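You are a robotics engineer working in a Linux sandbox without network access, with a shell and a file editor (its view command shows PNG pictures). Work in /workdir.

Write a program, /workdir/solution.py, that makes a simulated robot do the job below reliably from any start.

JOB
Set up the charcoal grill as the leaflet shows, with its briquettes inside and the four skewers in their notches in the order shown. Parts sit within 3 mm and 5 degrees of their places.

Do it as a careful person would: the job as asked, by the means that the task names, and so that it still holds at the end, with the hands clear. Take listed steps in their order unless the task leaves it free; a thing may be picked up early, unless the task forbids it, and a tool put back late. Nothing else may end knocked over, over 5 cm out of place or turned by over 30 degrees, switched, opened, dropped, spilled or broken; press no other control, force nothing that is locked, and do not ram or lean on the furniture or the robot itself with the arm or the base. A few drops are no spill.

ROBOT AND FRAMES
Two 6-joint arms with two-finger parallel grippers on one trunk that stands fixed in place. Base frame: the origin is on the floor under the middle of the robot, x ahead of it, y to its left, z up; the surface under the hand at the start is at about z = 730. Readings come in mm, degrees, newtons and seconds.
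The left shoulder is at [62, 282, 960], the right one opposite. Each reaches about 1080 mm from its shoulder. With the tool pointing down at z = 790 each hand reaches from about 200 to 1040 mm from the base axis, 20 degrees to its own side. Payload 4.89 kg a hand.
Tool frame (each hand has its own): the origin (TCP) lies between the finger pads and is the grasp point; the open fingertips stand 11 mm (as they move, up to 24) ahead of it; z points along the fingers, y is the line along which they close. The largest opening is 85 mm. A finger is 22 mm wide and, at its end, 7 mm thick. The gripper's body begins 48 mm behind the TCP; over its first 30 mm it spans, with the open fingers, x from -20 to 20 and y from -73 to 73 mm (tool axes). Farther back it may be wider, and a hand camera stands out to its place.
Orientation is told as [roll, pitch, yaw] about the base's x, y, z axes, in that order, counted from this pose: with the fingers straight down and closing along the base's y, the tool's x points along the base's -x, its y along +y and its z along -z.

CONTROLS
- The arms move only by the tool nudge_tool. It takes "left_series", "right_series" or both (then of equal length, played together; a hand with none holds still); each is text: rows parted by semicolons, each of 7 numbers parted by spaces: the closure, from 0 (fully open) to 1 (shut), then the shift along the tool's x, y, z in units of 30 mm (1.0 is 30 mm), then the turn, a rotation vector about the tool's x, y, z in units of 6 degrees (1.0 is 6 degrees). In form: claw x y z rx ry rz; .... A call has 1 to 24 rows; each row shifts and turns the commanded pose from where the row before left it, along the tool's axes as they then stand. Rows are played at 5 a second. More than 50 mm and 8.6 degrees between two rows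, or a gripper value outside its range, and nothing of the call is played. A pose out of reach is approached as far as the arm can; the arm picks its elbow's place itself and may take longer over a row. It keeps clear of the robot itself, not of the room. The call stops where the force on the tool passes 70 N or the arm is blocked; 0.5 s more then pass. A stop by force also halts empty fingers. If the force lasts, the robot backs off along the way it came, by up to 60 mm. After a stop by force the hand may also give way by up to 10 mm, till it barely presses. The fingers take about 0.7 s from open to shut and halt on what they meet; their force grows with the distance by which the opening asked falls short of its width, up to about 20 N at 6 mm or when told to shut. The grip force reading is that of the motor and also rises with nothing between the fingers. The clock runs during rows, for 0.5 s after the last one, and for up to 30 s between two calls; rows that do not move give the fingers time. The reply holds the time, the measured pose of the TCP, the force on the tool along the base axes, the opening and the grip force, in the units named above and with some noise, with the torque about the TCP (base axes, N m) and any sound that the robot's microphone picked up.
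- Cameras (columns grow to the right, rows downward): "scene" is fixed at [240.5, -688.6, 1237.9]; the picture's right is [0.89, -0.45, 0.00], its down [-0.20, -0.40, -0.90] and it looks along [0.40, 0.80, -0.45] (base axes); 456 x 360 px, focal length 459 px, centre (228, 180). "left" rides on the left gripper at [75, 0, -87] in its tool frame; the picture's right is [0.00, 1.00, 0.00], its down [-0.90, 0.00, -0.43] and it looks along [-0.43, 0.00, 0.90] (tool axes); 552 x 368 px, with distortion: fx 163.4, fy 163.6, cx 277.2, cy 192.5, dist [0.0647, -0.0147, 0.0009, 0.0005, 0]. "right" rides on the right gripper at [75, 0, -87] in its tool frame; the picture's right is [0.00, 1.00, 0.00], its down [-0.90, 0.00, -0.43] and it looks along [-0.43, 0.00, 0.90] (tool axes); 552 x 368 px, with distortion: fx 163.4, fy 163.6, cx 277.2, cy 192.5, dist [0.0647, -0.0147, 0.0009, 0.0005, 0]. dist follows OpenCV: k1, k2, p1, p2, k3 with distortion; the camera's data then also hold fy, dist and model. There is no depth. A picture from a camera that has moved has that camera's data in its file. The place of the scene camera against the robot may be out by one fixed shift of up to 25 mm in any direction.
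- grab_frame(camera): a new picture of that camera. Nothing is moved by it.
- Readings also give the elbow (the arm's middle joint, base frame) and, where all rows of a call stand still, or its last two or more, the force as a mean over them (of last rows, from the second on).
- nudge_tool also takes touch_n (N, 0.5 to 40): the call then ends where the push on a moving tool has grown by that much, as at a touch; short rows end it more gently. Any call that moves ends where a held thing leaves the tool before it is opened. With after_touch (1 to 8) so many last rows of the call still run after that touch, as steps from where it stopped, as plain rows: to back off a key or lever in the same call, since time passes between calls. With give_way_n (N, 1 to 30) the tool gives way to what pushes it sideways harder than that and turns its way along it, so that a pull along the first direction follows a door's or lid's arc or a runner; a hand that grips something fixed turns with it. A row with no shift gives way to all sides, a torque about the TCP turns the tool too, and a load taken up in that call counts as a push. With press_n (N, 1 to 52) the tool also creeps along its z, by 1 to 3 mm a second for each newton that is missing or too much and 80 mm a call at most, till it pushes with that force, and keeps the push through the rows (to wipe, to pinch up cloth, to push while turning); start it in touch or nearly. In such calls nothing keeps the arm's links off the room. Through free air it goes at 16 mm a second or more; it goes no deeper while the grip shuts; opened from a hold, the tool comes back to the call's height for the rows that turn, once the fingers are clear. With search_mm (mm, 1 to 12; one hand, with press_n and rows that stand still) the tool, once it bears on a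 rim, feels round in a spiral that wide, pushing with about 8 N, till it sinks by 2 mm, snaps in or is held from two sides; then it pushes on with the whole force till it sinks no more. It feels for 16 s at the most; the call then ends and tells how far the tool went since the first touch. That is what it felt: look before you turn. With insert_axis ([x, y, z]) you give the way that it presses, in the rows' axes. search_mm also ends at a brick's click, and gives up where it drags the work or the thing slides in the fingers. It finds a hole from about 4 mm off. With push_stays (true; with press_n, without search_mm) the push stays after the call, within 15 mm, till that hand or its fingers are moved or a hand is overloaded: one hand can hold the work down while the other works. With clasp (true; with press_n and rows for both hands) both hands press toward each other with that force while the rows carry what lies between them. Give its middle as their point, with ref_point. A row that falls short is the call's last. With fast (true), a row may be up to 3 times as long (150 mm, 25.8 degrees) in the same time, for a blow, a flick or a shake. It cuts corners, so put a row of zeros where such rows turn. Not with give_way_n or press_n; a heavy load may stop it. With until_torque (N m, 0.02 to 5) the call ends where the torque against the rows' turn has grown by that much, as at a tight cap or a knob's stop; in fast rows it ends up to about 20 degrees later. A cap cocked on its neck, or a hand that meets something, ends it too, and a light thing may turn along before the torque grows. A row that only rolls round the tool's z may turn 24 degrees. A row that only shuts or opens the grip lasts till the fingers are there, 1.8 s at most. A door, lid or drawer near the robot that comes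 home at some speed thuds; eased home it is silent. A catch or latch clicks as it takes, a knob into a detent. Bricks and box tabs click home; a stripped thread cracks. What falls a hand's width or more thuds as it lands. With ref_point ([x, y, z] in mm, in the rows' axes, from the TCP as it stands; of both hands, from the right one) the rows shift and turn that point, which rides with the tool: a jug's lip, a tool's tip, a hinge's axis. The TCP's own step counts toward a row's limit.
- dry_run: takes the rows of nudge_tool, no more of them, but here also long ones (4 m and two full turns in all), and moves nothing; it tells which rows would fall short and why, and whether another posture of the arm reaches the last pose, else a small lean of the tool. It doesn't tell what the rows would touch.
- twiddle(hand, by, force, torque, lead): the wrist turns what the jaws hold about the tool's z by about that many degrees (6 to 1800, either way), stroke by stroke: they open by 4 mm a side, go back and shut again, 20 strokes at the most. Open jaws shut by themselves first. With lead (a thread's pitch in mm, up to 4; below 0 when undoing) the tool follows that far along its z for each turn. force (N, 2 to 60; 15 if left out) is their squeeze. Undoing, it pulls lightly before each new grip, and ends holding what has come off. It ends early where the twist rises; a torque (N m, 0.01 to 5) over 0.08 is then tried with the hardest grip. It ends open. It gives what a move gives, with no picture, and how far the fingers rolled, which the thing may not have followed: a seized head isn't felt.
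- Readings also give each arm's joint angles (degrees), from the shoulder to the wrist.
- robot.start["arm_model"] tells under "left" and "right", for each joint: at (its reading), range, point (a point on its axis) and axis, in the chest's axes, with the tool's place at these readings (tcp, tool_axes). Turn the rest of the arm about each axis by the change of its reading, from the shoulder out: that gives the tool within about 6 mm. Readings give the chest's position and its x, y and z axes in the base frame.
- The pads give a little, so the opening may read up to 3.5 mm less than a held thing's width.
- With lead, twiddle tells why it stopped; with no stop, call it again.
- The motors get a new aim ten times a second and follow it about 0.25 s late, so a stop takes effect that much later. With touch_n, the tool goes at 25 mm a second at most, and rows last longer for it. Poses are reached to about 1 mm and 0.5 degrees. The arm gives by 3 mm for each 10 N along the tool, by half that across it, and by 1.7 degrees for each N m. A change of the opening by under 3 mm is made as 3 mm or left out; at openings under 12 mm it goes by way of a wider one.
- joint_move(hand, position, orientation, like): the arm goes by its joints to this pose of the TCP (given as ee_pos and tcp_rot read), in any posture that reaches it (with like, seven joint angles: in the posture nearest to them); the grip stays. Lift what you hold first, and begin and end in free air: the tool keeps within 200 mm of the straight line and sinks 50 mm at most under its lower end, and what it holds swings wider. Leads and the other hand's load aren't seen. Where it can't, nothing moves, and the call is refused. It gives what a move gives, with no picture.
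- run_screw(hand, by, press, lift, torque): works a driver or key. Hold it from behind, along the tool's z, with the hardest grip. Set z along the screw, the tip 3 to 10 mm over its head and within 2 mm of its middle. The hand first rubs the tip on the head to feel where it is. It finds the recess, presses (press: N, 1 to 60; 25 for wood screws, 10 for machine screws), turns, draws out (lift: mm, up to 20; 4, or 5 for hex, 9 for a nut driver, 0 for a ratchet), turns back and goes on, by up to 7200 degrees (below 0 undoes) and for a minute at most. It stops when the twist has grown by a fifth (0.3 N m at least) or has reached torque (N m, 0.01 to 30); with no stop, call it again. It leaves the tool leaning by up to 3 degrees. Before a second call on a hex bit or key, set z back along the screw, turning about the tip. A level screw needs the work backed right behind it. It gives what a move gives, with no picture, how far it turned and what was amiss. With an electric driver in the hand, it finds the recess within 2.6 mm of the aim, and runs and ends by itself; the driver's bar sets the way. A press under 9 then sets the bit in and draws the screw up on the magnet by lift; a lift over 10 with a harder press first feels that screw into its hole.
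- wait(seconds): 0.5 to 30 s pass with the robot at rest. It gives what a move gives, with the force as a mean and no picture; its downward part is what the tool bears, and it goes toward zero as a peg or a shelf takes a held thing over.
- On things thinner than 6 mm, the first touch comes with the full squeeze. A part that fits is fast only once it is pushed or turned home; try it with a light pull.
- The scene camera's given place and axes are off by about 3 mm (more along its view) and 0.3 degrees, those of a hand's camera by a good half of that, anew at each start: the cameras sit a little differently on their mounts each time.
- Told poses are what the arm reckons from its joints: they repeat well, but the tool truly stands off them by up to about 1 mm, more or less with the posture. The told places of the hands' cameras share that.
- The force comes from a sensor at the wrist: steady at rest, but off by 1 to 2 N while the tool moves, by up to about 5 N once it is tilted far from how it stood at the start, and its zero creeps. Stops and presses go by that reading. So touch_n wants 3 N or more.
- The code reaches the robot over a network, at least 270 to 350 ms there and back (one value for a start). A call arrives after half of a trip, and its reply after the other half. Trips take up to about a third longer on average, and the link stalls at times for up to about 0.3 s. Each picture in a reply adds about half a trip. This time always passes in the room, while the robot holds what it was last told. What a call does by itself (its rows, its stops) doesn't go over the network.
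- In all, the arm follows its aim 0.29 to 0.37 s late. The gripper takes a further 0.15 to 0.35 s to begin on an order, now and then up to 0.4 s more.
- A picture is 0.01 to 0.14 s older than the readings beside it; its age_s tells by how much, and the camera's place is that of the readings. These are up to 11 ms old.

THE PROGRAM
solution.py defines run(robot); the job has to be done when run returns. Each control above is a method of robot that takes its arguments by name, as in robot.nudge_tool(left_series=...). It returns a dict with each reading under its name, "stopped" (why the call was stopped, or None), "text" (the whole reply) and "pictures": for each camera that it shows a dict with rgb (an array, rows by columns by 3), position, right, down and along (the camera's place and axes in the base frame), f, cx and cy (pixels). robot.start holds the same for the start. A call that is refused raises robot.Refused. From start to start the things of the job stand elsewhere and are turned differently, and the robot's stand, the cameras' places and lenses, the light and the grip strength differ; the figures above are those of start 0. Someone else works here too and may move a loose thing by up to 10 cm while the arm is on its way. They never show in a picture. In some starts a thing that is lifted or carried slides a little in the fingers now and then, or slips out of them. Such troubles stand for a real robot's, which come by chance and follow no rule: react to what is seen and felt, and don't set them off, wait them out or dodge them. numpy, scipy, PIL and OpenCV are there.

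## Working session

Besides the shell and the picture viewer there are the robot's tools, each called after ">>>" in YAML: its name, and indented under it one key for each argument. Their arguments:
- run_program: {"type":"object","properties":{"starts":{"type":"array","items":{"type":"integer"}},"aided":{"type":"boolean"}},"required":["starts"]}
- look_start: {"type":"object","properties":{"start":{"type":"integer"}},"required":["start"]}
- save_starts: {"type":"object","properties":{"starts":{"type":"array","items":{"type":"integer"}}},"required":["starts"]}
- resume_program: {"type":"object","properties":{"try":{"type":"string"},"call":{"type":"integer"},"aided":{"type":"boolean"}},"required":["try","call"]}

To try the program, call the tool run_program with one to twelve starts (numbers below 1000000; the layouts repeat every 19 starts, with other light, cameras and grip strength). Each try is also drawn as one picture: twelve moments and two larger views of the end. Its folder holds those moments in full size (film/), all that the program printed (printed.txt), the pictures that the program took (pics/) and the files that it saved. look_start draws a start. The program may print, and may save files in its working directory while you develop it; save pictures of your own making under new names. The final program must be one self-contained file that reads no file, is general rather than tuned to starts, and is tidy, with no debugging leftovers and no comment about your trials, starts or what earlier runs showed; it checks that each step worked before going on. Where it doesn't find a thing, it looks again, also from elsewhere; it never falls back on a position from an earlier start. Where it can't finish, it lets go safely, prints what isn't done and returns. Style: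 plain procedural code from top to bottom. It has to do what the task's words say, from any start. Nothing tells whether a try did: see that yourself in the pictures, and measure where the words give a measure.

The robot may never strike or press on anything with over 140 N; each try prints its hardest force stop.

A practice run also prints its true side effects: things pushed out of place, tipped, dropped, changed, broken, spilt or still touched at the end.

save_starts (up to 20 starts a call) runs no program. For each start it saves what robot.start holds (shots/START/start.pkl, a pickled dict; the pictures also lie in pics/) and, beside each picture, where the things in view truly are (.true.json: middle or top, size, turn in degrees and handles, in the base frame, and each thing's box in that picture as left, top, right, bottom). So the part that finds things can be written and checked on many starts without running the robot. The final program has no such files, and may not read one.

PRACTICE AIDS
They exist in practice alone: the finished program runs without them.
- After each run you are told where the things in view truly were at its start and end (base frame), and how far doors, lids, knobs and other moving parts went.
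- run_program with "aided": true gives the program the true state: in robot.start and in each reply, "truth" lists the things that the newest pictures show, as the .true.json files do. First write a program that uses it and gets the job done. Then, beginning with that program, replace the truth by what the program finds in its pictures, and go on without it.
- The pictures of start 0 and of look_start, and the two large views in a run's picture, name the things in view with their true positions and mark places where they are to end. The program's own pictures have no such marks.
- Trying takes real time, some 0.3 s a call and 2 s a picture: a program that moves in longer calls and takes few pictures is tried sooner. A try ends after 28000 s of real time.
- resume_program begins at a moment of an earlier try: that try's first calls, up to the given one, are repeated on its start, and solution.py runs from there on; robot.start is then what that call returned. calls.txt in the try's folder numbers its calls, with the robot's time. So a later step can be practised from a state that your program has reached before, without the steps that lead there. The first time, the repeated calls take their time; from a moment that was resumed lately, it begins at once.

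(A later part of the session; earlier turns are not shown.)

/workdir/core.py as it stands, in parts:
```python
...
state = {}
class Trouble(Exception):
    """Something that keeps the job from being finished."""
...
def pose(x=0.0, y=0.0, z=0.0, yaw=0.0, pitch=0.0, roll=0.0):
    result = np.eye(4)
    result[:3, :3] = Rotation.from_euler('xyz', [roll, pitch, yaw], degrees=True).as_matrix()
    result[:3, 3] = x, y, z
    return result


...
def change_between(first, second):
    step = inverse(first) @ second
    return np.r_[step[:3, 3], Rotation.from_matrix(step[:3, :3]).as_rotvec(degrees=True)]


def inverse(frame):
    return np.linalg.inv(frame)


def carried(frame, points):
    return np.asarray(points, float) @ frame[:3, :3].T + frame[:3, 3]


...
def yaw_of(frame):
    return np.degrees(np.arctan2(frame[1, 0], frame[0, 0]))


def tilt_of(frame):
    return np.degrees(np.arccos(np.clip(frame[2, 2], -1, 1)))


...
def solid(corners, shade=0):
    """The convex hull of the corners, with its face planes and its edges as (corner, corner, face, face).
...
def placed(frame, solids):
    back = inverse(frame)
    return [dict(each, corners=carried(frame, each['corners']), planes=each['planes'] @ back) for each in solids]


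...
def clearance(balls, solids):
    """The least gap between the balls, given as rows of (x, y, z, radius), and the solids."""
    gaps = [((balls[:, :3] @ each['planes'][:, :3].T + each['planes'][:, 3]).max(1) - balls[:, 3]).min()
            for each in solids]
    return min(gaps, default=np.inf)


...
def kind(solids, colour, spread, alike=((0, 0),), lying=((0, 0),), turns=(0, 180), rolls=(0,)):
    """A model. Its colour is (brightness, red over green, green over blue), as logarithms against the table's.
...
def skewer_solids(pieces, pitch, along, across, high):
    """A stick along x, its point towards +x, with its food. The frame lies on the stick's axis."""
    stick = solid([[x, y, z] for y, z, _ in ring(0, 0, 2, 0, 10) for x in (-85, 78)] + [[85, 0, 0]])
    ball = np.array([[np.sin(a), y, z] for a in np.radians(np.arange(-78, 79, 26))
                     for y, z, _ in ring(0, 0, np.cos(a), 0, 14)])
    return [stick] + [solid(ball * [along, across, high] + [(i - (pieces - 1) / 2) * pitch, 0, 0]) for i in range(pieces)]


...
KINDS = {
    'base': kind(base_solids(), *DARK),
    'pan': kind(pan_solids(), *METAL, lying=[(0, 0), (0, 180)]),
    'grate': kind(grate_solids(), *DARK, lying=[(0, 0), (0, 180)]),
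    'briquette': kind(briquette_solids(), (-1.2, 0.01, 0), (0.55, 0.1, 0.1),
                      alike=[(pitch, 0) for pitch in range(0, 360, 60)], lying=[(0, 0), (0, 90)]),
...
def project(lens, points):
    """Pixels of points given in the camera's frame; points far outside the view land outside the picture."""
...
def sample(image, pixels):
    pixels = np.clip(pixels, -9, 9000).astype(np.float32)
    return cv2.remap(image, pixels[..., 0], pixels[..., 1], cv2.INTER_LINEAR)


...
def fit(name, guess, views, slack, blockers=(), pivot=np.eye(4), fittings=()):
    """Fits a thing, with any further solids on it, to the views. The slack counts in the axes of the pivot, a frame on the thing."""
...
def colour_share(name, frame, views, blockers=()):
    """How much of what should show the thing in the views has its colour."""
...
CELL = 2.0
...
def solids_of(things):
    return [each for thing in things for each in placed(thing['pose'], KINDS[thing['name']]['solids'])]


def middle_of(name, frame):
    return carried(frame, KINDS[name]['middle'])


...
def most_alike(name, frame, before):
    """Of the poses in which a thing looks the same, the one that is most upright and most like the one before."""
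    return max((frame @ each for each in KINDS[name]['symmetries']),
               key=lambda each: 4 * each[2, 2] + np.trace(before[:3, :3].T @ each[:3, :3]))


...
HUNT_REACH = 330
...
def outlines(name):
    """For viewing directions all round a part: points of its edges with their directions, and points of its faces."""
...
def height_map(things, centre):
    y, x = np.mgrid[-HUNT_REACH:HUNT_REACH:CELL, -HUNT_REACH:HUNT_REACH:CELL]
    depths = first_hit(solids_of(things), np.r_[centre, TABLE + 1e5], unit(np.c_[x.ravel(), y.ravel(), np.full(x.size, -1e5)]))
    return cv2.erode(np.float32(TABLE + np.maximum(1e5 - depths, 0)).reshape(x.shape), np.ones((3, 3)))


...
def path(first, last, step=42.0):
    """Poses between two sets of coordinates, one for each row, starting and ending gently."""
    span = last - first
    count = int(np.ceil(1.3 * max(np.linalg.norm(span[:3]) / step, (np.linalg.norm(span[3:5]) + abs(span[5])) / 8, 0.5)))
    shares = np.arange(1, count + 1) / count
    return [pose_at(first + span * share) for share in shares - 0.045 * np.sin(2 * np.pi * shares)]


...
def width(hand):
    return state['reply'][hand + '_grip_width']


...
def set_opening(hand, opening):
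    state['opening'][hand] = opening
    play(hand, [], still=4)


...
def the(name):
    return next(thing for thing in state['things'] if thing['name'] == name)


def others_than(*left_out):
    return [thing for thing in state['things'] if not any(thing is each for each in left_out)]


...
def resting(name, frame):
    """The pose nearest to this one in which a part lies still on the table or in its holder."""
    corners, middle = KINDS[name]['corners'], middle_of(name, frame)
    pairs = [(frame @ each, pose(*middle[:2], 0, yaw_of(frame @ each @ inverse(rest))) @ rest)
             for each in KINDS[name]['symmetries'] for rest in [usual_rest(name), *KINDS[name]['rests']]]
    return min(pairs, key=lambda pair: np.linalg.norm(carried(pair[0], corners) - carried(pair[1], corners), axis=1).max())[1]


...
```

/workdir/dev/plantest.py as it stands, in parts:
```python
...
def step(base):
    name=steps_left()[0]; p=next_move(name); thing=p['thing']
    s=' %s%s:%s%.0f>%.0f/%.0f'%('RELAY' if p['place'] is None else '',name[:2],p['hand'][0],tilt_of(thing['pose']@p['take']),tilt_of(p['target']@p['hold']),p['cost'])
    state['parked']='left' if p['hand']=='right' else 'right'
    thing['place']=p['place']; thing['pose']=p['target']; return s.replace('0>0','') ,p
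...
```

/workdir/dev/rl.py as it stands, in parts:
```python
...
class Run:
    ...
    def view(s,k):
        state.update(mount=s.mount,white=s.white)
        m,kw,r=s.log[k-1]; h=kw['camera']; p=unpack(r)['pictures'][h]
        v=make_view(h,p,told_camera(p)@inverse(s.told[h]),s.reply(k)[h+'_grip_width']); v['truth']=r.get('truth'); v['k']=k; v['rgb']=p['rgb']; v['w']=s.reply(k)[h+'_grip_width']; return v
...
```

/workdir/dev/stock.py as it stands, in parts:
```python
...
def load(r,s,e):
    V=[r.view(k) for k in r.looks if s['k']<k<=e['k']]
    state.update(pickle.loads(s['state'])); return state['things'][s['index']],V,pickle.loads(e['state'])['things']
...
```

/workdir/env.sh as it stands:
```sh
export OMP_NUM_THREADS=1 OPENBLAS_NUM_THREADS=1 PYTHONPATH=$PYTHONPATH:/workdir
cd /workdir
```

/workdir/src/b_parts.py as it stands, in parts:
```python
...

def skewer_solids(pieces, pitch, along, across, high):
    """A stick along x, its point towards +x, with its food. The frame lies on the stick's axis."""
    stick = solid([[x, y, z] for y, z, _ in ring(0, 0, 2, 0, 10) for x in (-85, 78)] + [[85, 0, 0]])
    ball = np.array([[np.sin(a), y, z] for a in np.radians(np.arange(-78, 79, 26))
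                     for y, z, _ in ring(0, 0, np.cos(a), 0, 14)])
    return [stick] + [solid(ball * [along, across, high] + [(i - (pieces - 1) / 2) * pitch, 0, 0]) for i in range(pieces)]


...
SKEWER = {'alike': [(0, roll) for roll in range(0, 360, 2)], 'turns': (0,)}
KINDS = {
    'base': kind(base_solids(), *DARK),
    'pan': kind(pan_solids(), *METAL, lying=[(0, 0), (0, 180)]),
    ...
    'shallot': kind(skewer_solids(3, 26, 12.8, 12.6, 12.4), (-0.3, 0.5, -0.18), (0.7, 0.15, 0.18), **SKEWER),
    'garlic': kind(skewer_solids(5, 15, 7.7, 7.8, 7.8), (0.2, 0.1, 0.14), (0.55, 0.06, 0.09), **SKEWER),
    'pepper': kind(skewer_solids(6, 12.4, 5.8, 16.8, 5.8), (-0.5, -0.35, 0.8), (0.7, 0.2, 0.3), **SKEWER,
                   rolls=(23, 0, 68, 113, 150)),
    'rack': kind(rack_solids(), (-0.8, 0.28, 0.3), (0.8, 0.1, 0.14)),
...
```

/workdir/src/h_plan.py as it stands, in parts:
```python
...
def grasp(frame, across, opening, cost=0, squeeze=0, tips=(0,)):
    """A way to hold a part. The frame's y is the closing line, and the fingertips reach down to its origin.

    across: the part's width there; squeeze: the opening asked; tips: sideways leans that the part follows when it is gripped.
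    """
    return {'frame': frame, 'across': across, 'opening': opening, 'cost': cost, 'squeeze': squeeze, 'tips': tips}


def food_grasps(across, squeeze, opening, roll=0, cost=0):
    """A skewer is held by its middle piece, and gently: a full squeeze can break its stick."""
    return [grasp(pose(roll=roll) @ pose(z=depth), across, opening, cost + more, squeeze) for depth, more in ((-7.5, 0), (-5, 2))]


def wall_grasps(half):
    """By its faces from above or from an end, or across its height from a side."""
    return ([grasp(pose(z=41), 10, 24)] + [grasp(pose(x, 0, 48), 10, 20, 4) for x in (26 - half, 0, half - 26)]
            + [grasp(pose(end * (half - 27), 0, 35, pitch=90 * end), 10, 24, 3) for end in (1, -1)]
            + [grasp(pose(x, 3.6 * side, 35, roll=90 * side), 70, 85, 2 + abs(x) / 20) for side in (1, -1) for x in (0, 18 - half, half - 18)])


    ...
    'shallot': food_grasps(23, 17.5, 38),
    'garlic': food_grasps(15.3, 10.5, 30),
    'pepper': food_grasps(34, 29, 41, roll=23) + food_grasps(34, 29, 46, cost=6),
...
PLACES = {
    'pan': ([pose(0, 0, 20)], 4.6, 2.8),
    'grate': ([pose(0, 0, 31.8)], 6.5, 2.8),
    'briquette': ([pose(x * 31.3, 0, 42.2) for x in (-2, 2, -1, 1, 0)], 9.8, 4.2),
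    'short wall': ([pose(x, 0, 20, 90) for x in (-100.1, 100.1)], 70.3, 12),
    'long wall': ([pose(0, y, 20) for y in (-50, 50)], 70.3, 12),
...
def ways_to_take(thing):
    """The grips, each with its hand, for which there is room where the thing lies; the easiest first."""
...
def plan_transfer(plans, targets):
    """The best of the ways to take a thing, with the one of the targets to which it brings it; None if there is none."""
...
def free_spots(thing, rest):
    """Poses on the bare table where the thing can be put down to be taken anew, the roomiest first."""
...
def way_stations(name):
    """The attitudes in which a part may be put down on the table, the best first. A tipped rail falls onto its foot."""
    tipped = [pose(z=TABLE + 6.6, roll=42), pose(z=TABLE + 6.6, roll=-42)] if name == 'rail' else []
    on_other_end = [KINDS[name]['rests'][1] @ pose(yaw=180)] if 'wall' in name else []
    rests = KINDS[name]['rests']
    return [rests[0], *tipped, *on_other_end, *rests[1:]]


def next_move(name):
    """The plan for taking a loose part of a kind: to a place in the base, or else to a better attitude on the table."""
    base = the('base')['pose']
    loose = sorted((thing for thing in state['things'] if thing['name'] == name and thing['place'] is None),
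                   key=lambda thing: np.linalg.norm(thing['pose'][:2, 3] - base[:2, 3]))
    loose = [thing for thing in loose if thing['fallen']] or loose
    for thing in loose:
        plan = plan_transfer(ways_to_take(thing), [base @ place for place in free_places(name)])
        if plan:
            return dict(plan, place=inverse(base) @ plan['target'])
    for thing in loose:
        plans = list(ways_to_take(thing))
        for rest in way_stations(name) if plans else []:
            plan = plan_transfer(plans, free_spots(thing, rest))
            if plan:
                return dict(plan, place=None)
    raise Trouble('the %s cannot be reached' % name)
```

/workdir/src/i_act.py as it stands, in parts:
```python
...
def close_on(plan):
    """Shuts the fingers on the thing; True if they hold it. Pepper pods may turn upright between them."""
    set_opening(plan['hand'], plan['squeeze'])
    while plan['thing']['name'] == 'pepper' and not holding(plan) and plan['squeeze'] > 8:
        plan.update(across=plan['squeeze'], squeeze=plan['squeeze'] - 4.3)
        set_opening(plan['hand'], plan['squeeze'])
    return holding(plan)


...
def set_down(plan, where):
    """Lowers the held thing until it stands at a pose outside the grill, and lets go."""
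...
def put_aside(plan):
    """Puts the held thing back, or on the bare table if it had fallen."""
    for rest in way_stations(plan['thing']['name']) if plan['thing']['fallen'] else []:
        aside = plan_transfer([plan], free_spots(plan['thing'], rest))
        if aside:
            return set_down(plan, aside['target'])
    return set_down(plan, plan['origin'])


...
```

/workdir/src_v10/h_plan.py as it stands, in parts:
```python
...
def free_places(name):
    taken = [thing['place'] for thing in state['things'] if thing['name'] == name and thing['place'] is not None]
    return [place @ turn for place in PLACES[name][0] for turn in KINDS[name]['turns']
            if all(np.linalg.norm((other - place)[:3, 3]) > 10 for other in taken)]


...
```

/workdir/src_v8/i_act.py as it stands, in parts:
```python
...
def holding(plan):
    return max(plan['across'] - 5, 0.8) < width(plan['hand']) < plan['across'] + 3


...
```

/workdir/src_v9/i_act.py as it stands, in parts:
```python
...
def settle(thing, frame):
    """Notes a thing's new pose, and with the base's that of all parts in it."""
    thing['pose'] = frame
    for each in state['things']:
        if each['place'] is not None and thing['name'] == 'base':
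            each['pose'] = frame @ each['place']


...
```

View /workdir/tmp/m.png

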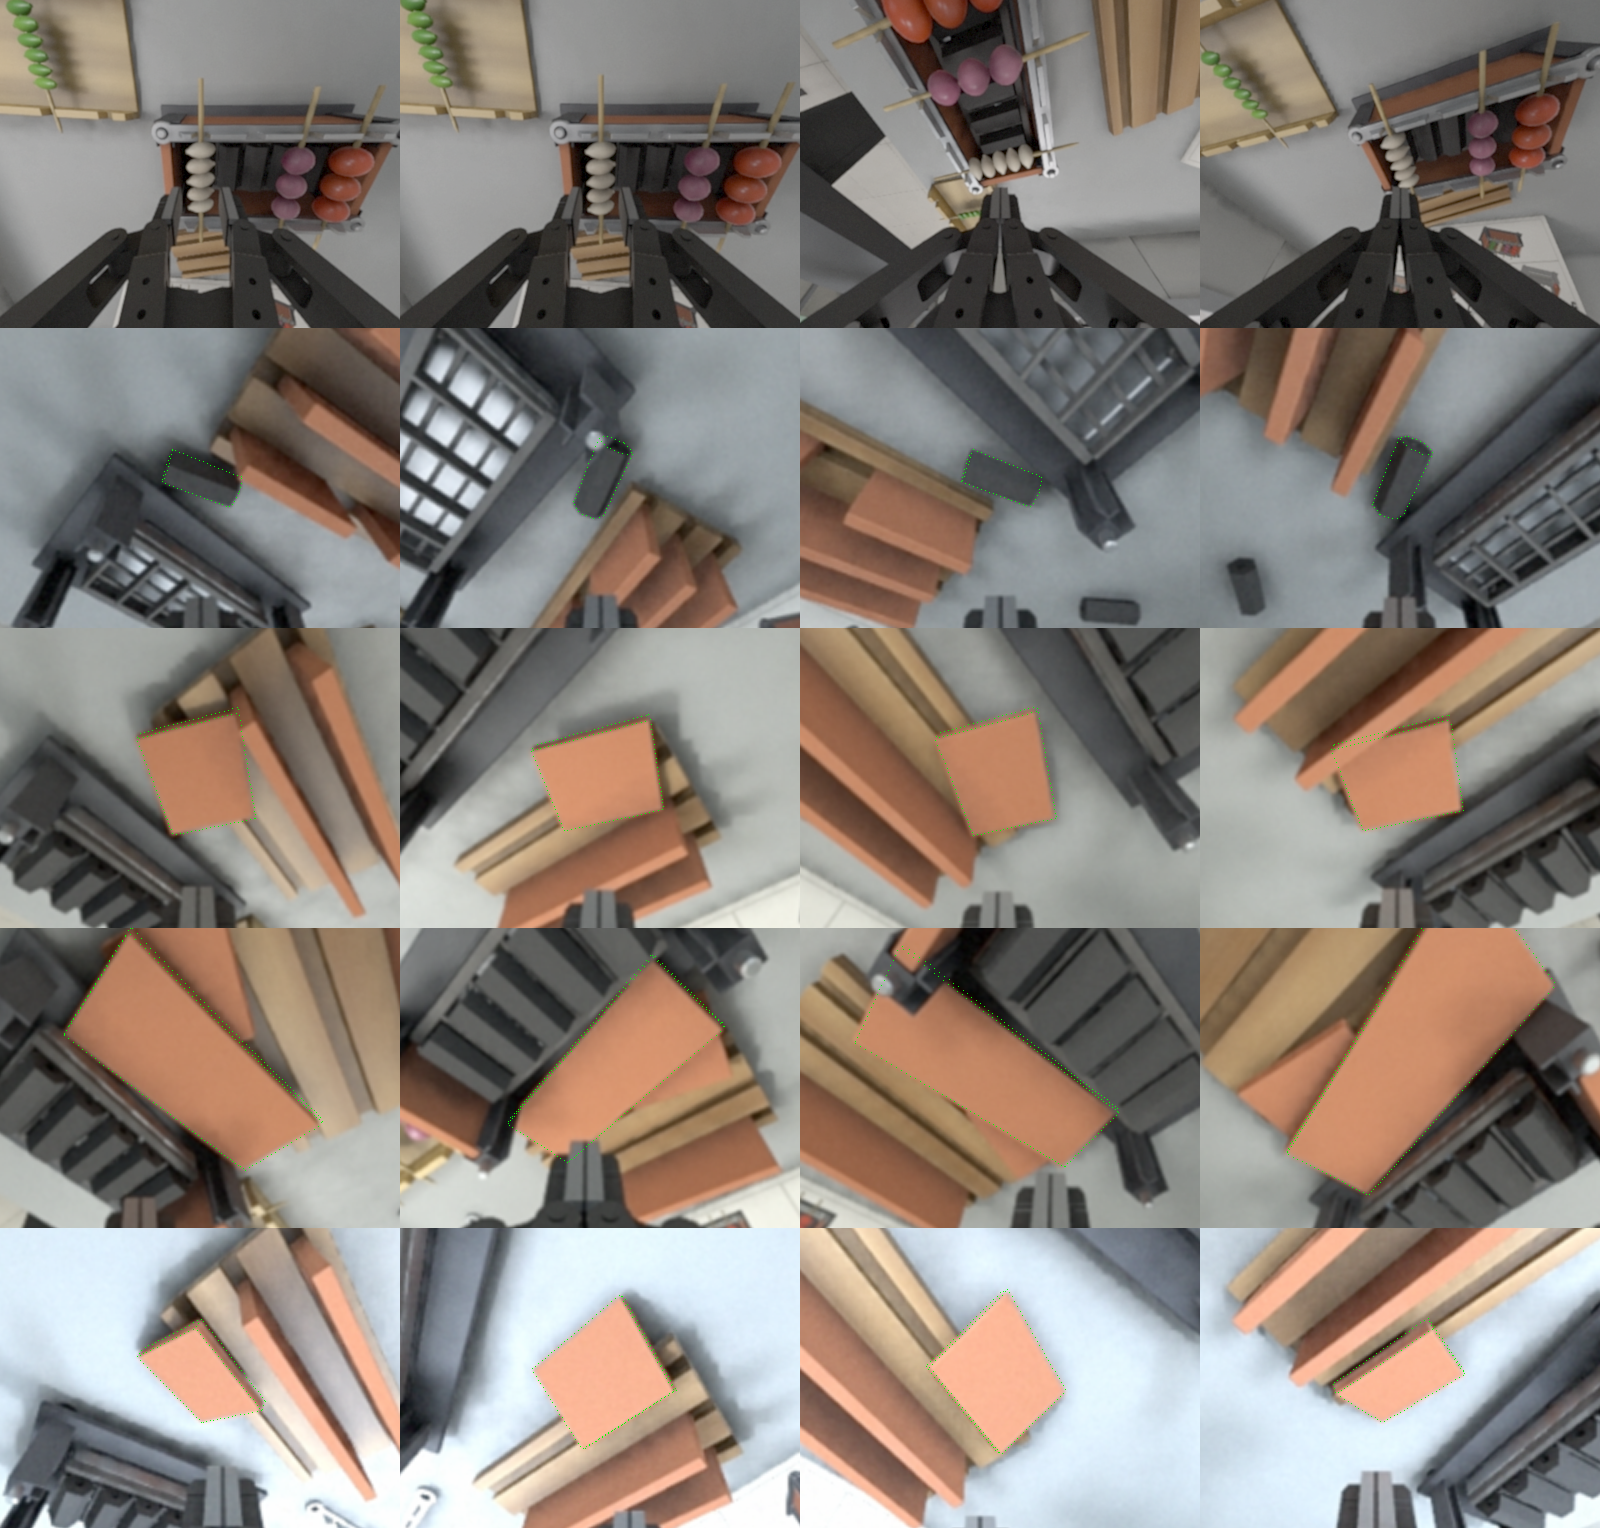

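```bash
cd /workdir && . ./env.sh && cat > tmp/a.py <<'E'
from dev.rl import *
out=[]
for run in ('019_start312','019_start313','019_start315','019_start316','019_start318','019_start323'):
    r=Run(run); s=r.d['states'][0]; state.update(pickle.loads(s['state'])); L=the('leaflet')['pose']
    u,v=np.meshgrid(np.arange(210,-210,-0.8),np.arange(1,0,-1/380)); P=carried(L,np.dstack([20+v*127,u,30+v*237]))
    acc=np.zeros((*u.shape,3),np.uint8); best=np.zeros(u.shape)
    for k in r.looks[:60]:
        w=r.view(k); q=carried(inverse(w['camera']),P); px=project(w['lens'],q).astype(np.float32)
        a=np.abs(np.cross(np.gradient(px,axis=0),np.gradient(px,axis=1)))*(sample(w['free'],px)>.9)*(w['camera'][2,3]>950)*(q[...,2]>20)
        im=cv2.remap(w['rgb'][...,::-1].copy(),px[...,0],px[...,1],cv2.INTER_CUBIC); m=a>best; acc[m]=im[m]; best[m]=a[m]
    out.append(acc)
cv2.imwrite('tmp/m.png',np.vstack([np.hstack(out[:3]),np.hstack(out[3:6])])); print('ok')
E
python tmp/a.py 2>&1 | tail -2
```

```text
  a=np.abs(np.cross(np.gradient(px,axis=0),np.gradient(px,axis=1)))*(sample(w['free'],px)>.9)*(w['camera'][2,3]>950)*(q[...,2]>20)
ok
```

View /workdir/tmp/m.png

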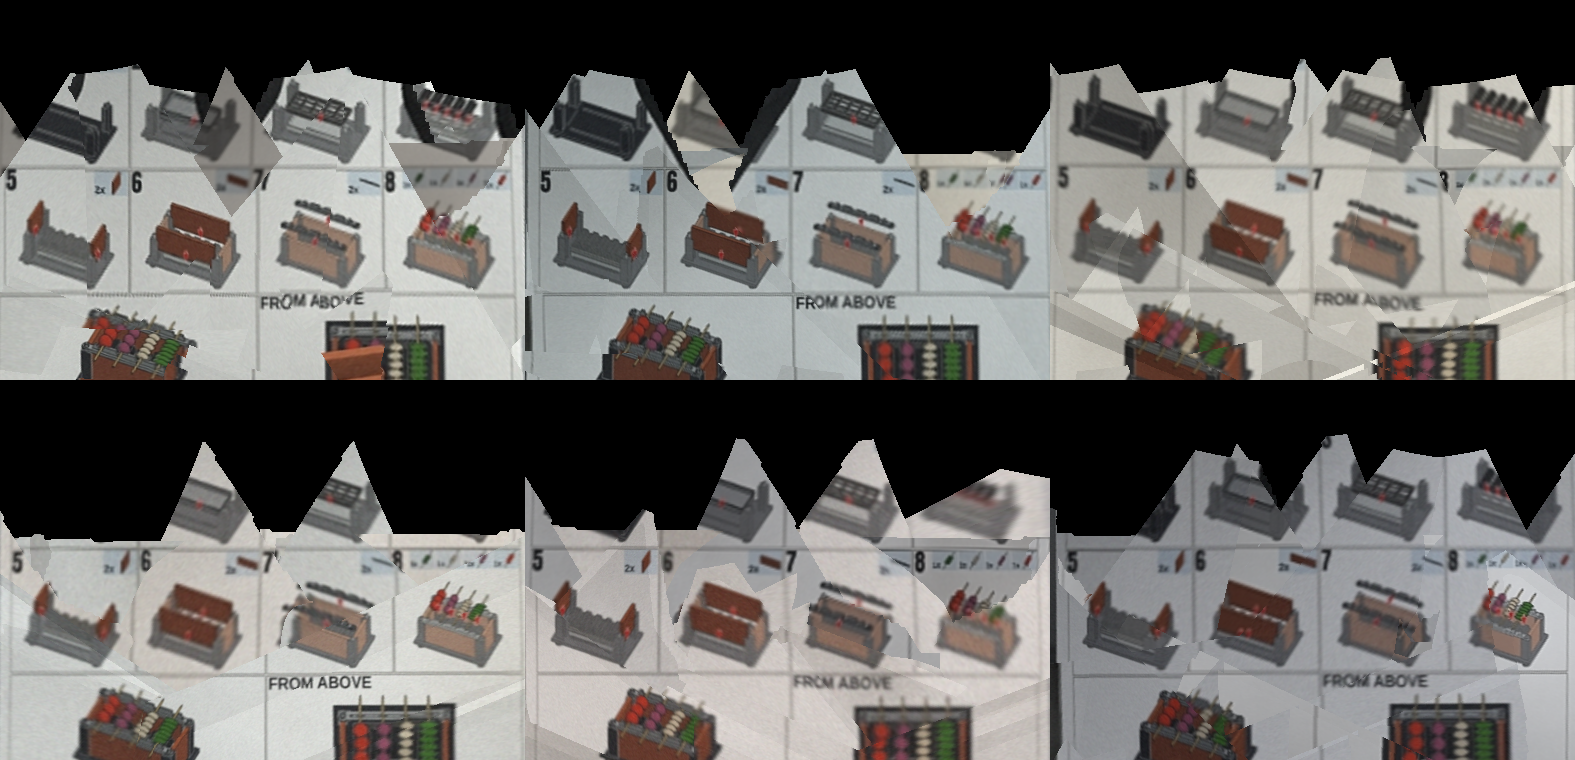

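```bash
cd /workdir && . ./env.sh && cat > tmp/a.py <<'E'
from dev.rl import *
for run in sorted(glob.glob('runs/019_*')):
    d=pickle.load(open(run+'/log.pkl','rb')); out=[]
    for n in ('garlic skewer','chilli skewer','tomato skewer'):
        seq=[]
        for m,kw,r in d['log']:
            for t in r.get('truth') or []:
                if t['name']==n:
                    e=(t['tilt'],tuple(int(x) for x in t['size']),int(t['centre'][2]))
                    if not seq or seq[-1][0]!=e[0]: seq.append(e)
        out.append('%s %s'%(n[:3],[(e[0],e[2]) for e in seq]))
        if seq and run.endswith('321'): print(seq[0])
    print(run[-3:],' | '.join(out))
E
python tmp/a.py
```

```text
312 gar [] | chi [] | tom [(23, 758), (22, 758), (23, 829)]
313 gar [] | chi [] | tom [(23, 758), (22, 758), (23, 874), (22, 875), (23, 829)]
314 gar [(55, 758)] | chi [] | tom [(23, 758), (22, 758), (23, 829)]
315 gar [] | chi [] | tom [(23, 758), (22, 758), (23, 829)]
316 gar [] | chi [] | tom [(23, 758)]
317 gar [] | chi [] | tom [(23, 758), (24, 872), (23, 829)]
318 gar [(55, 758)] | chi [] | tom [(23, 758), (22, 758), (23, 873)]
319 gar [] | chi [] | tom [(23, 758), (24, 873), (23, 874), (24, 846), (23, 831), (24, 831), (23, 831), (24, 831), (23, 831), (24, 831)]
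320 gar [] | chi [] | tom [(23, 758)]
(55, (27, 170, 15), 758)
(23, (29, 170, 29), 758)
321 gar [(55, 758), (157, 829)] | chi [] | tom [(23, 758), (22, 758), (23, 841), (22, 841), (23, 871)]
322 gar [] | chi [] | tom [(23, 758), (22, 758), (23, 829)]
323 gar [(55, 758)] | chi [] | tom [(23, 758)]
```

```bash
cd /workdir && . ./env.sh && cat > tmp/a.py <<'E'
from dev.rl import *
C=[]
for run in sorted(glob.glob('runs/019_*'))[:8]:
    r=Run(os.path.basename(run)); s=next((s for s in r.d['states'] if s['tag']=='move' and s['name']=='garlic'),None)
    if not s: continue
    ks=[k for k in r.looks if k>s['k']][:2]; V=[r.view(k) for k in ks]; state.update(pickle.loads(s['state'])); C.append((V,the('garlic')['pose']))
for along,across,high,roll in [(7.7,7.8,7.8,0)]+[(a,b,c,r) for a,b,c in ((7.4,13.3,7.4),(7,12,7),(6.7,11,6.7)) for r in (-55,55)]:
    KINDS['p']=kind(placed(pose(roll=roll),skewer_solids(5,15,along,across,high)),(0.2, 0.1, 0.14), (0.55, 0.06, 0.09))
    R=[(fit('p',f,V,(2.5,3,.7,.3,.3,2)),V,f) for V,f in C]
    print(along,across,roll,np.array([r[0][1] for r in R]),np.array([colour_share('p',r[0][0],r[1]) for r in R]).mean().round(3),np.array([change_between(r[2],r[0][0])[0] for r in R]))
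E
python tmp/a.py
```

```text
7.7 7.8 0 [0.69 0.74 0.71 0.74 0.73 0.71 0.74 0.71] 0.638 [ 1.63 -0.02  0.71 -0.06 -0.54  0.06 -0.59 -1.23]
7.4 13.3 -55 [0.58 0.62 0.65 0.63 0.62 0.65 0.67 0.6 ] 0.601 [-0.57  2.83  3.14  0.43  1.98  2.59  1.64  1.41]
7.4 13.3 55 [0.76 0.79 0.78 0.82 0.84 0.83 0.79 0.76] 0.649 [ 1.49  0.31  1.05 -0.03 -0.45  0.27 -0.58 -1.45]
7 12 -55 [0.6  0.61 0.63 0.61 0.65 0.6  0.67 0.58] 0.618 [ 1.42 -0.57 -0.44  0.98  1.91 -0.05  1.75 -1.52]
7 12 55 [0.83 0.8  0.81 0.85 0.81 0.81 0.83 0.79] 0.657 [ 1.78  0.21  0.89  0.09 -0.43  0.31 -0.54 -1.22]
6.7 11 -55 [0.63 0.66 0.64 0.65 0.65 0.65 0.67 0.62] 0.626 [ 0.95 -0.36  0.49 -0.24 -0.69 -0.14 -0.91 -1.46]
6.7 11 55 [0.77 0.7  0.79 0.77 0.76 0.77 0.77 0.74] 0.649 [ 1.93  0.54  0.94  0.4  -0.04  0.43 -0.58 -0.77]
```

```bash
cd /workdir && . ./env.sh && cat > tmp/e.py <<'E'
from dev.sub import sub
sub('src/b_parts.py',
('''def skewer_solids(pieces, pitch, along, across, high):
    """A stick along x, its point towards +x, with its food. The frame lies on the stick's axis."""''',
'''def skewer_solids(pieces, pitch, along, across, high, roll=0):
    """A stick along x, its point towards +x, with its food as it hangs. The frame lies on the stick's axis."""'''),
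("""    return [stick] + [solid(ball * [along, across, high] + [(i - (pieces - 1) / 2) * pitch, 0, 0]) for i in range(pieces)]""",
"""    piece = carried(pose(roll=roll), ball * [along, across, high])
    return [stick] + [solid(piece + [(i - (pieces - 1) / 2) * pitch, 0, 0]) for i in range(pieces)]"""),
("""skewer_solids(5, 15, 7.7, 7.8, 7.8), (0.2, 0.1, 0.14), (0.55, 0.06, 0.09), **SKEWER),""",
"""skewer_solids(5, 15, 7.2, 12.5, 7.2, 55), (0.2, 0.1, 0.14), (0.55, 0.06, 0.09), **OBLONG),"""),
("""skewer_solids(6, 12.4, 5.8, 16.8, 5.8), (-0.5, -0.35, 0.8), (0.7, 0.2, 0.3), **SKEWER,
                   rolls=(23, 0, 68, 113, 150)),""","""skewer_solids(6, 12.4, 5.8, 16.8, 5.8, 23), (-0.5, -0.35, 0.8), (0.7, 0.2, 0.3), **OBLONG),"""),
("""KINDS = {
""","""OBLONG = dict(SKEWER, rolls=range(0, 180, 30))
KINDS = {
"""))
sub('src/h_plan.py',
("food_grasps(15.3, 10.5, 30)","food_grasps(26, 20.3, 34)"),
('''    return ([grasp(pose(z=41), 10, 24)] + [grasp(pose(x, 0, 48), 10, 20, 4) for x in (26 - half, 0, half - 26)]
            + [grasp(pose(end * (half - 27), 0, 35, pitch=90 * end), 10, 24, 3) for end in (1, -1)]
            + [grasp(pose(x, 3.6 * side, 35, roll=90 * side), 70, 85, 2 + abs(x) / 20) for side in (1, -1) for x in (0, 18 - half, half - 18)])
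''','''    tips, stations = (0, -14, 14), (0, 20 - half, half - 20)
    return ([grasp(pose(z=41), 10, 24)] + [grasp(pose(x, 0, 49), 10, 24, 4 + abs(x) / 20, tips=tips) for x in stations]
            + [grasp(pose(end * (half - 24), 0, 35, pitch=90 * end), 10, 24, 3, tips=tips) for end in (1, -1)]
            + [grasp(pose(x, depth * side, 35, roll=90 * side), 70, 78, 6 - depth + abs(x) / 20)
               for x, side, depth in product(stations, (1, -1), (3.6, -0.5))])
'''))
s=open('/workdir/src/h_plan.py').read(); s=s[:s.index('def next_move')]+'''def plan_relay(thing, plans):
    """The plan for putting a part down on the bare table, in the best attitude that can be had; None if there is none."""
    for rest in way_stations(thing['name']) if plans else []:
        plan = plan_transfer(plans, free_spots(thing, rest))
        if plan:
            return dict(plan, place=None)
    return None


def gap_between(thing, other):
    surface = carried(thing['pose'] @ pose(*KINDS[thing['name']]['middle']), outlines(thing['name'])[1][::9, 48:].reshape(-1, 3))
    return clearance(np.c_[surface, np.zeros(len(surface))], solids_of([other]))


def next_move(name):
    """The plan for a loose part of a kind: to its place in the base, else to the bare table, else for a part in its way."""
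    base = the('base')['pose']
    loose = [thing for thing in state['things'] if thing['name'] in PLACES and thing['place'] is None]
    wanted = sorted((thing for thing in loose if thing['name'] == name),
                    key=lambda thing: np.linalg.norm(thing['pose'][:2, 3] - base[:2, 3]))
    wanted = [thing for thing in wanted if thing['fallen']] or wanted
    for thing in wanted:
        plan = plan_transfer(ways_to_take(thing), [base @ place for place in free_places(name)])
        if plan:
            return dict(plan, place=inverse(base) @ plan['target'])
    for thing in wanted + sorted(loose, key=lambda other: gap_between(wanted[0], other))[1:5]:
        plan = gap_between(wanted[0], thing) < 90 or thing['name'] == name
        plan = plan and plan_relay(thing, list(ways_to_take(thing)))
        if plan:
            return plan
    raise Trouble('the %s cannot be reached' % name)
'''
open('/workdir/src/h_plan.py','w').write(s)
sub('src/i_act.py',
('''    """Shuts the fingers on the thing; True if they hold it. Pepper pods may turn upright between them."""
    set_opening(plan['hand'], plan['squeeze'])
    while plan['thing']['name'] == 'pepper' and not holding(plan) and plan['squeeze'] > 8:
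        plan.update(across=plan['squeeze'], squeeze=plan['squeeze'] - 4.3)
        set_opening(plan['hand'], plan['squeeze'])
''','''    """Shuts the fingers on the thing; True if they hold it. They follow food that turns between them, step by step."""
    hand = plan['hand']
    set_opening(hand, plan['squeeze'])
    while plan['squeeze'] > 8 and width(hand) < plan['squeeze'] + 2.2:
        plan.update(across=width(hand), squeeze=plan['squeeze'] - 3.2)
        set_opening(hand, plan['squeeze'])
'''),
('''    for rest in way_stations(plan['thing']['name']) if plan['thing']['fallen'] else []:
        aside = plan_transfer([plan], free_spots(plan['thing'], rest))
        if aside:
            return set_down(plan, aside['target'])
    return set_down(plan, plan['origin'])
''','''    aside = plan['thing']['fallen'] and plan_relay(plan['thing'], [plan])
    set_down(plan, aside['target'] if aside else plan['origin'])
'''))
E
python tmp/e.py && ./build.sh && cat > dev/chain.py <<'E'
"""Plans the recovery of random fallen poses, without the robot."""
from dev.rl import *
def settled(name,rng,centre,others):
    H=height_map(others,centre); sk=np.vstack([outlines(name)[1][::4,48:].reshape(-1,3)[::6],KINDS[name]['corners']-KINDS[name]['middle']])
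    def z(xy,R):
        p=sk@R.T; c=np.clip((p[:,:2]+xy-centre+HUNT_REACH)/CELL+.5,0,len(H)-1).astype(int); return (H[c[:,1],c[:,0]]-p[:,2]).max()
    xy=centre.copy(); R=(Rotation.from_euler('z',rng.normal(0,25)+yaw_of(the('rack')['pose']),degrees=True)*Rotation.from_rotvec(rng.normal(0,[50,15,0]),degrees=True)).as_matrix(); h=z(xy,R)
    for i in range(2500):
        s=(2.5 if i<1800 else .6); x2=xy+rng.normal(0,s,2)*(rng.random()<.6); R2=Rotation.from_rotvec(rng.normal(0,s,3)*(rng.random(3)<.6),degrees=True).as_matrix()@R; h2=z(x2,R2)
        if h2<h-0.12*np.linalg.norm(x2-xy)-1e-3: xy,R,h=x2,R2,h2
    f=np.eye(4); f[:3,:3]=R; f[:3,3]=*xy,h; return most_alike(name,f@pose(*-KINDS[name]['middle']),np.eye(4))
def chain(t):
    s=''
    for k in range(9):
        try: p=next_move(t['name'])
        except Trouble: return s+' STUCK'
        e=p['thing']; s+=' %s%s/%.0f:%.0f>%.0f'%('' if e is t else '('+e['name'][:2]+')',p['across'],tilt_of(p['target']),tilt_of(e['pose']@p['take']),tilt_of(p['target']@p['hold']))
        settle(e,p['target'],True); e['place']=p['place']
        if e['name']=='rail' and p['place'] is None and 30<tilt_of(e['pose'])<50: settle(e,resting('rail',e['pose']@pose(roll=-np.sign(e['pose'][2,1])*42)),True)
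        if p['place'] is not None and e is t: return s+' OK'
    return s+' LOOP'
def case(name,seed):
    rng=np.random.default_rng(seed); run='019_start%d'%rng.choice([312,314,316,317,318,323]); d=pickle.load(open('runs/%s/log.pkl'%run,'rb'))
    S=[s for s in d['states'] if s['tag']=='move' and s['name']==name]; state.update(pickle.loads(S[0]['state'])); 
    t=rng.choice([e for e in state['things'] if e['name']==name and e['place'] is None]); a=rng.random()**2
    c=(1-a)*t['pose'][:2,3]+a*the('base')['pose'][:2,3]+rng.normal(0,22,2)
    settle(t,settled(name,rng,c,others_than(t,the('leaflet'))),True); t['fallen']=True; return t
if __name__=='__main__':
    name=sys.argv[1]
    for seed in range(int(sys.argv[2]),int(sys.argv[3])):
        t=case(name,seed); t0=time.time(); rel=inverse(the('base')['pose'])@t['pose']
        print(seed,middle_of(name,rel).round().astype(int),np.degrees(np.arcsin(t['pose'][2,:3])).round().astype(int),chain(t),'%.0fs'%(time.time()-t0),flush=True)
E
(timeout 560 python dev/chain.py 'short wall' 0 16 > tmp/c1.txt 2>&1 &  timeout 560 python dev/chain.py 'long wall' 0 16 > tmp/c2.txt 2>&1; wait); cat tmp/c1.txt tmp/c2.txt
```

```text
1484 core.py
0 [-43 -84  25] [ 0 88  2]  (lo)10/0:0>0 (sh)10/0:0>0 (lo)10/90:40>50 (lo)10/90:0>0 STUCK 57s
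1 [-40 -52  40] [-20  44  39]  (sh)10/0:8>8 (lo)10/0:0>0 70/90:41>50 10/0:58>32 OK 37s
2 [  9 -93  48] [27 48 29]  10/0:38>24 OK 2s
3 [  67 -125   41] [ 0 30 60]  (sh)10/0:0>0 (lo)10/0:0>0 (sh)10/0:0>0 (sh)10/0:0>0 (sh)10/0:0>0 (sh)10/0:0>0 (sh)10/0:0>0 (sh)10/0:0>0 (sh)10/0:0>0 LOOP 88s
4 [ -22 -116   53] [ 0  0 90]  10/0:0>0 OK 0s
5 [-25 -63  31] [-38 -52   0]  70/90:2>50 10/90:0>0 10/90:0>0 10/90:0>0 10/90:0>0 10/90:0>0 10/90:0>0 10/90:0>0 10/90:0>0 LOOP 43s
6 [-46 -64  29] [  2 -49  41]  (sh)10/0:8>8 (lo)10/0:0>0 STUCK 30s
7 [-13 -65  28] [  0 -50  40]  (sh)10/0:0>0 (lo)10/0:0>0 STUCK 26s
8 [-35 107   6] [  0 -90   0]  (sh)10/0:0>0 STUCK 13s
9 [-49 -98  27] [ 0 51 39]  (lo)10/0:0>0 10/0:42>24 10/0:0>0 OK 20s
10 [-47 -68  25] [  0 -56  34]  (sh)10/0:0>0 (lo)10/0:0>0 STUCK 29s
11 [   9 -115   19] [ -1 -69  21]  (sh)10/0:0>0 (lo)10/0:0>0 (lo)10/90:32>58 (sh)10/0:0>0 (sh)10/0:0>0 (sh)10/0:0>0 (sh)10/0:0>0 (sh)10/0:0>0 (sh)10/0:0>0 LOOP 81s
12 [ 29 -76  28] [-33 -57  -1]  70/90:7>50 10/90:0>0 10/90:0>0 10/90:0>0 10/90:0>0 10/90:0>0 10/90:0>0 10/0:35>58 10/0:0>0 OK 38s
13 [-12 -66  28] [  0 -49  41]  (sh)10/0:0>0 (lo)10/0:0>0 (lo)10/90:40>50 STUCK 43s
14 [-124 -103    6] [ 0 90  0]  70/90:40>50 10/0:42>48 OK 9s
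0 [  11 -228   17] [ 0 72 18]  70/90:43>50 10/0:58>32 OK 10s
1 [-38 -22  81] [-9 52 37]  10/0:53>24 OK 2s
2 [ -48 -130   24] [ 0 90  0]  70/90:40>50 10/0:58>32 OK 10s
3 [  17 -160   43] [ 0 -3 87]  10/0:3>0 OK 1s
4 [  42 -231   16] [  0 -74  16]  70/90:57>34 10/0:50>40 OK 14s
5 [  5 -63  53] [-2 28 62]  10/0:33>16 OK 1s
6 [  0 -99  25] [ 0 89  1]  (ra)3.8/0:0>0 STUCK 16s
7 [-18 -67  60] [-23  67  -1]  70/90:25>42 10/90:0>0 10/90:0>0 10/90:0>0 10/90:0>0 10/90:0>0 10/90:0>0 10/90:0>0 10/90:0>0 LOOP 61s
8 [-16  52  49] [28 62  2]  10/0:52>58 10/0:0>0 OK 10s
9 [  30 -103   24] [ 0 90  0]  (ra)3.8/0:0>0 STUCK 12s
10 [  17 -181   41] [  0 -30  60]  (sh)23/0:0>0 (ra)3.8/0:0>0 (ra)3.8/0:0>0 (ra)3.8/0:0>0 (ra)3.8/0:0>0 (ra)3.8/0:0>0 (ra)3.8/0:0>0 (ra)3.8/0:0>0 (ra)3.8/0:0>0 LOOP 77s
11 [ -11 -170   40] [  0 -41  49]  10/0:56>42 10/0:0>0 OK 5s
12 [ 12 -66  53] [-19  71   2]  70/90:21>50 10/0:58>32 OK 7s
13 [  1 -71  75] [-15  27  58]  10/0:32>0 OK 2s
14 [ -69 -150   24] [  0 -90   0]  70/90:40>50 10/0:35>58 10/0:0>0 OK 9s
15 [-18 -35  99] [  1 -31  59]  10/0:31>0 OK 1s
```

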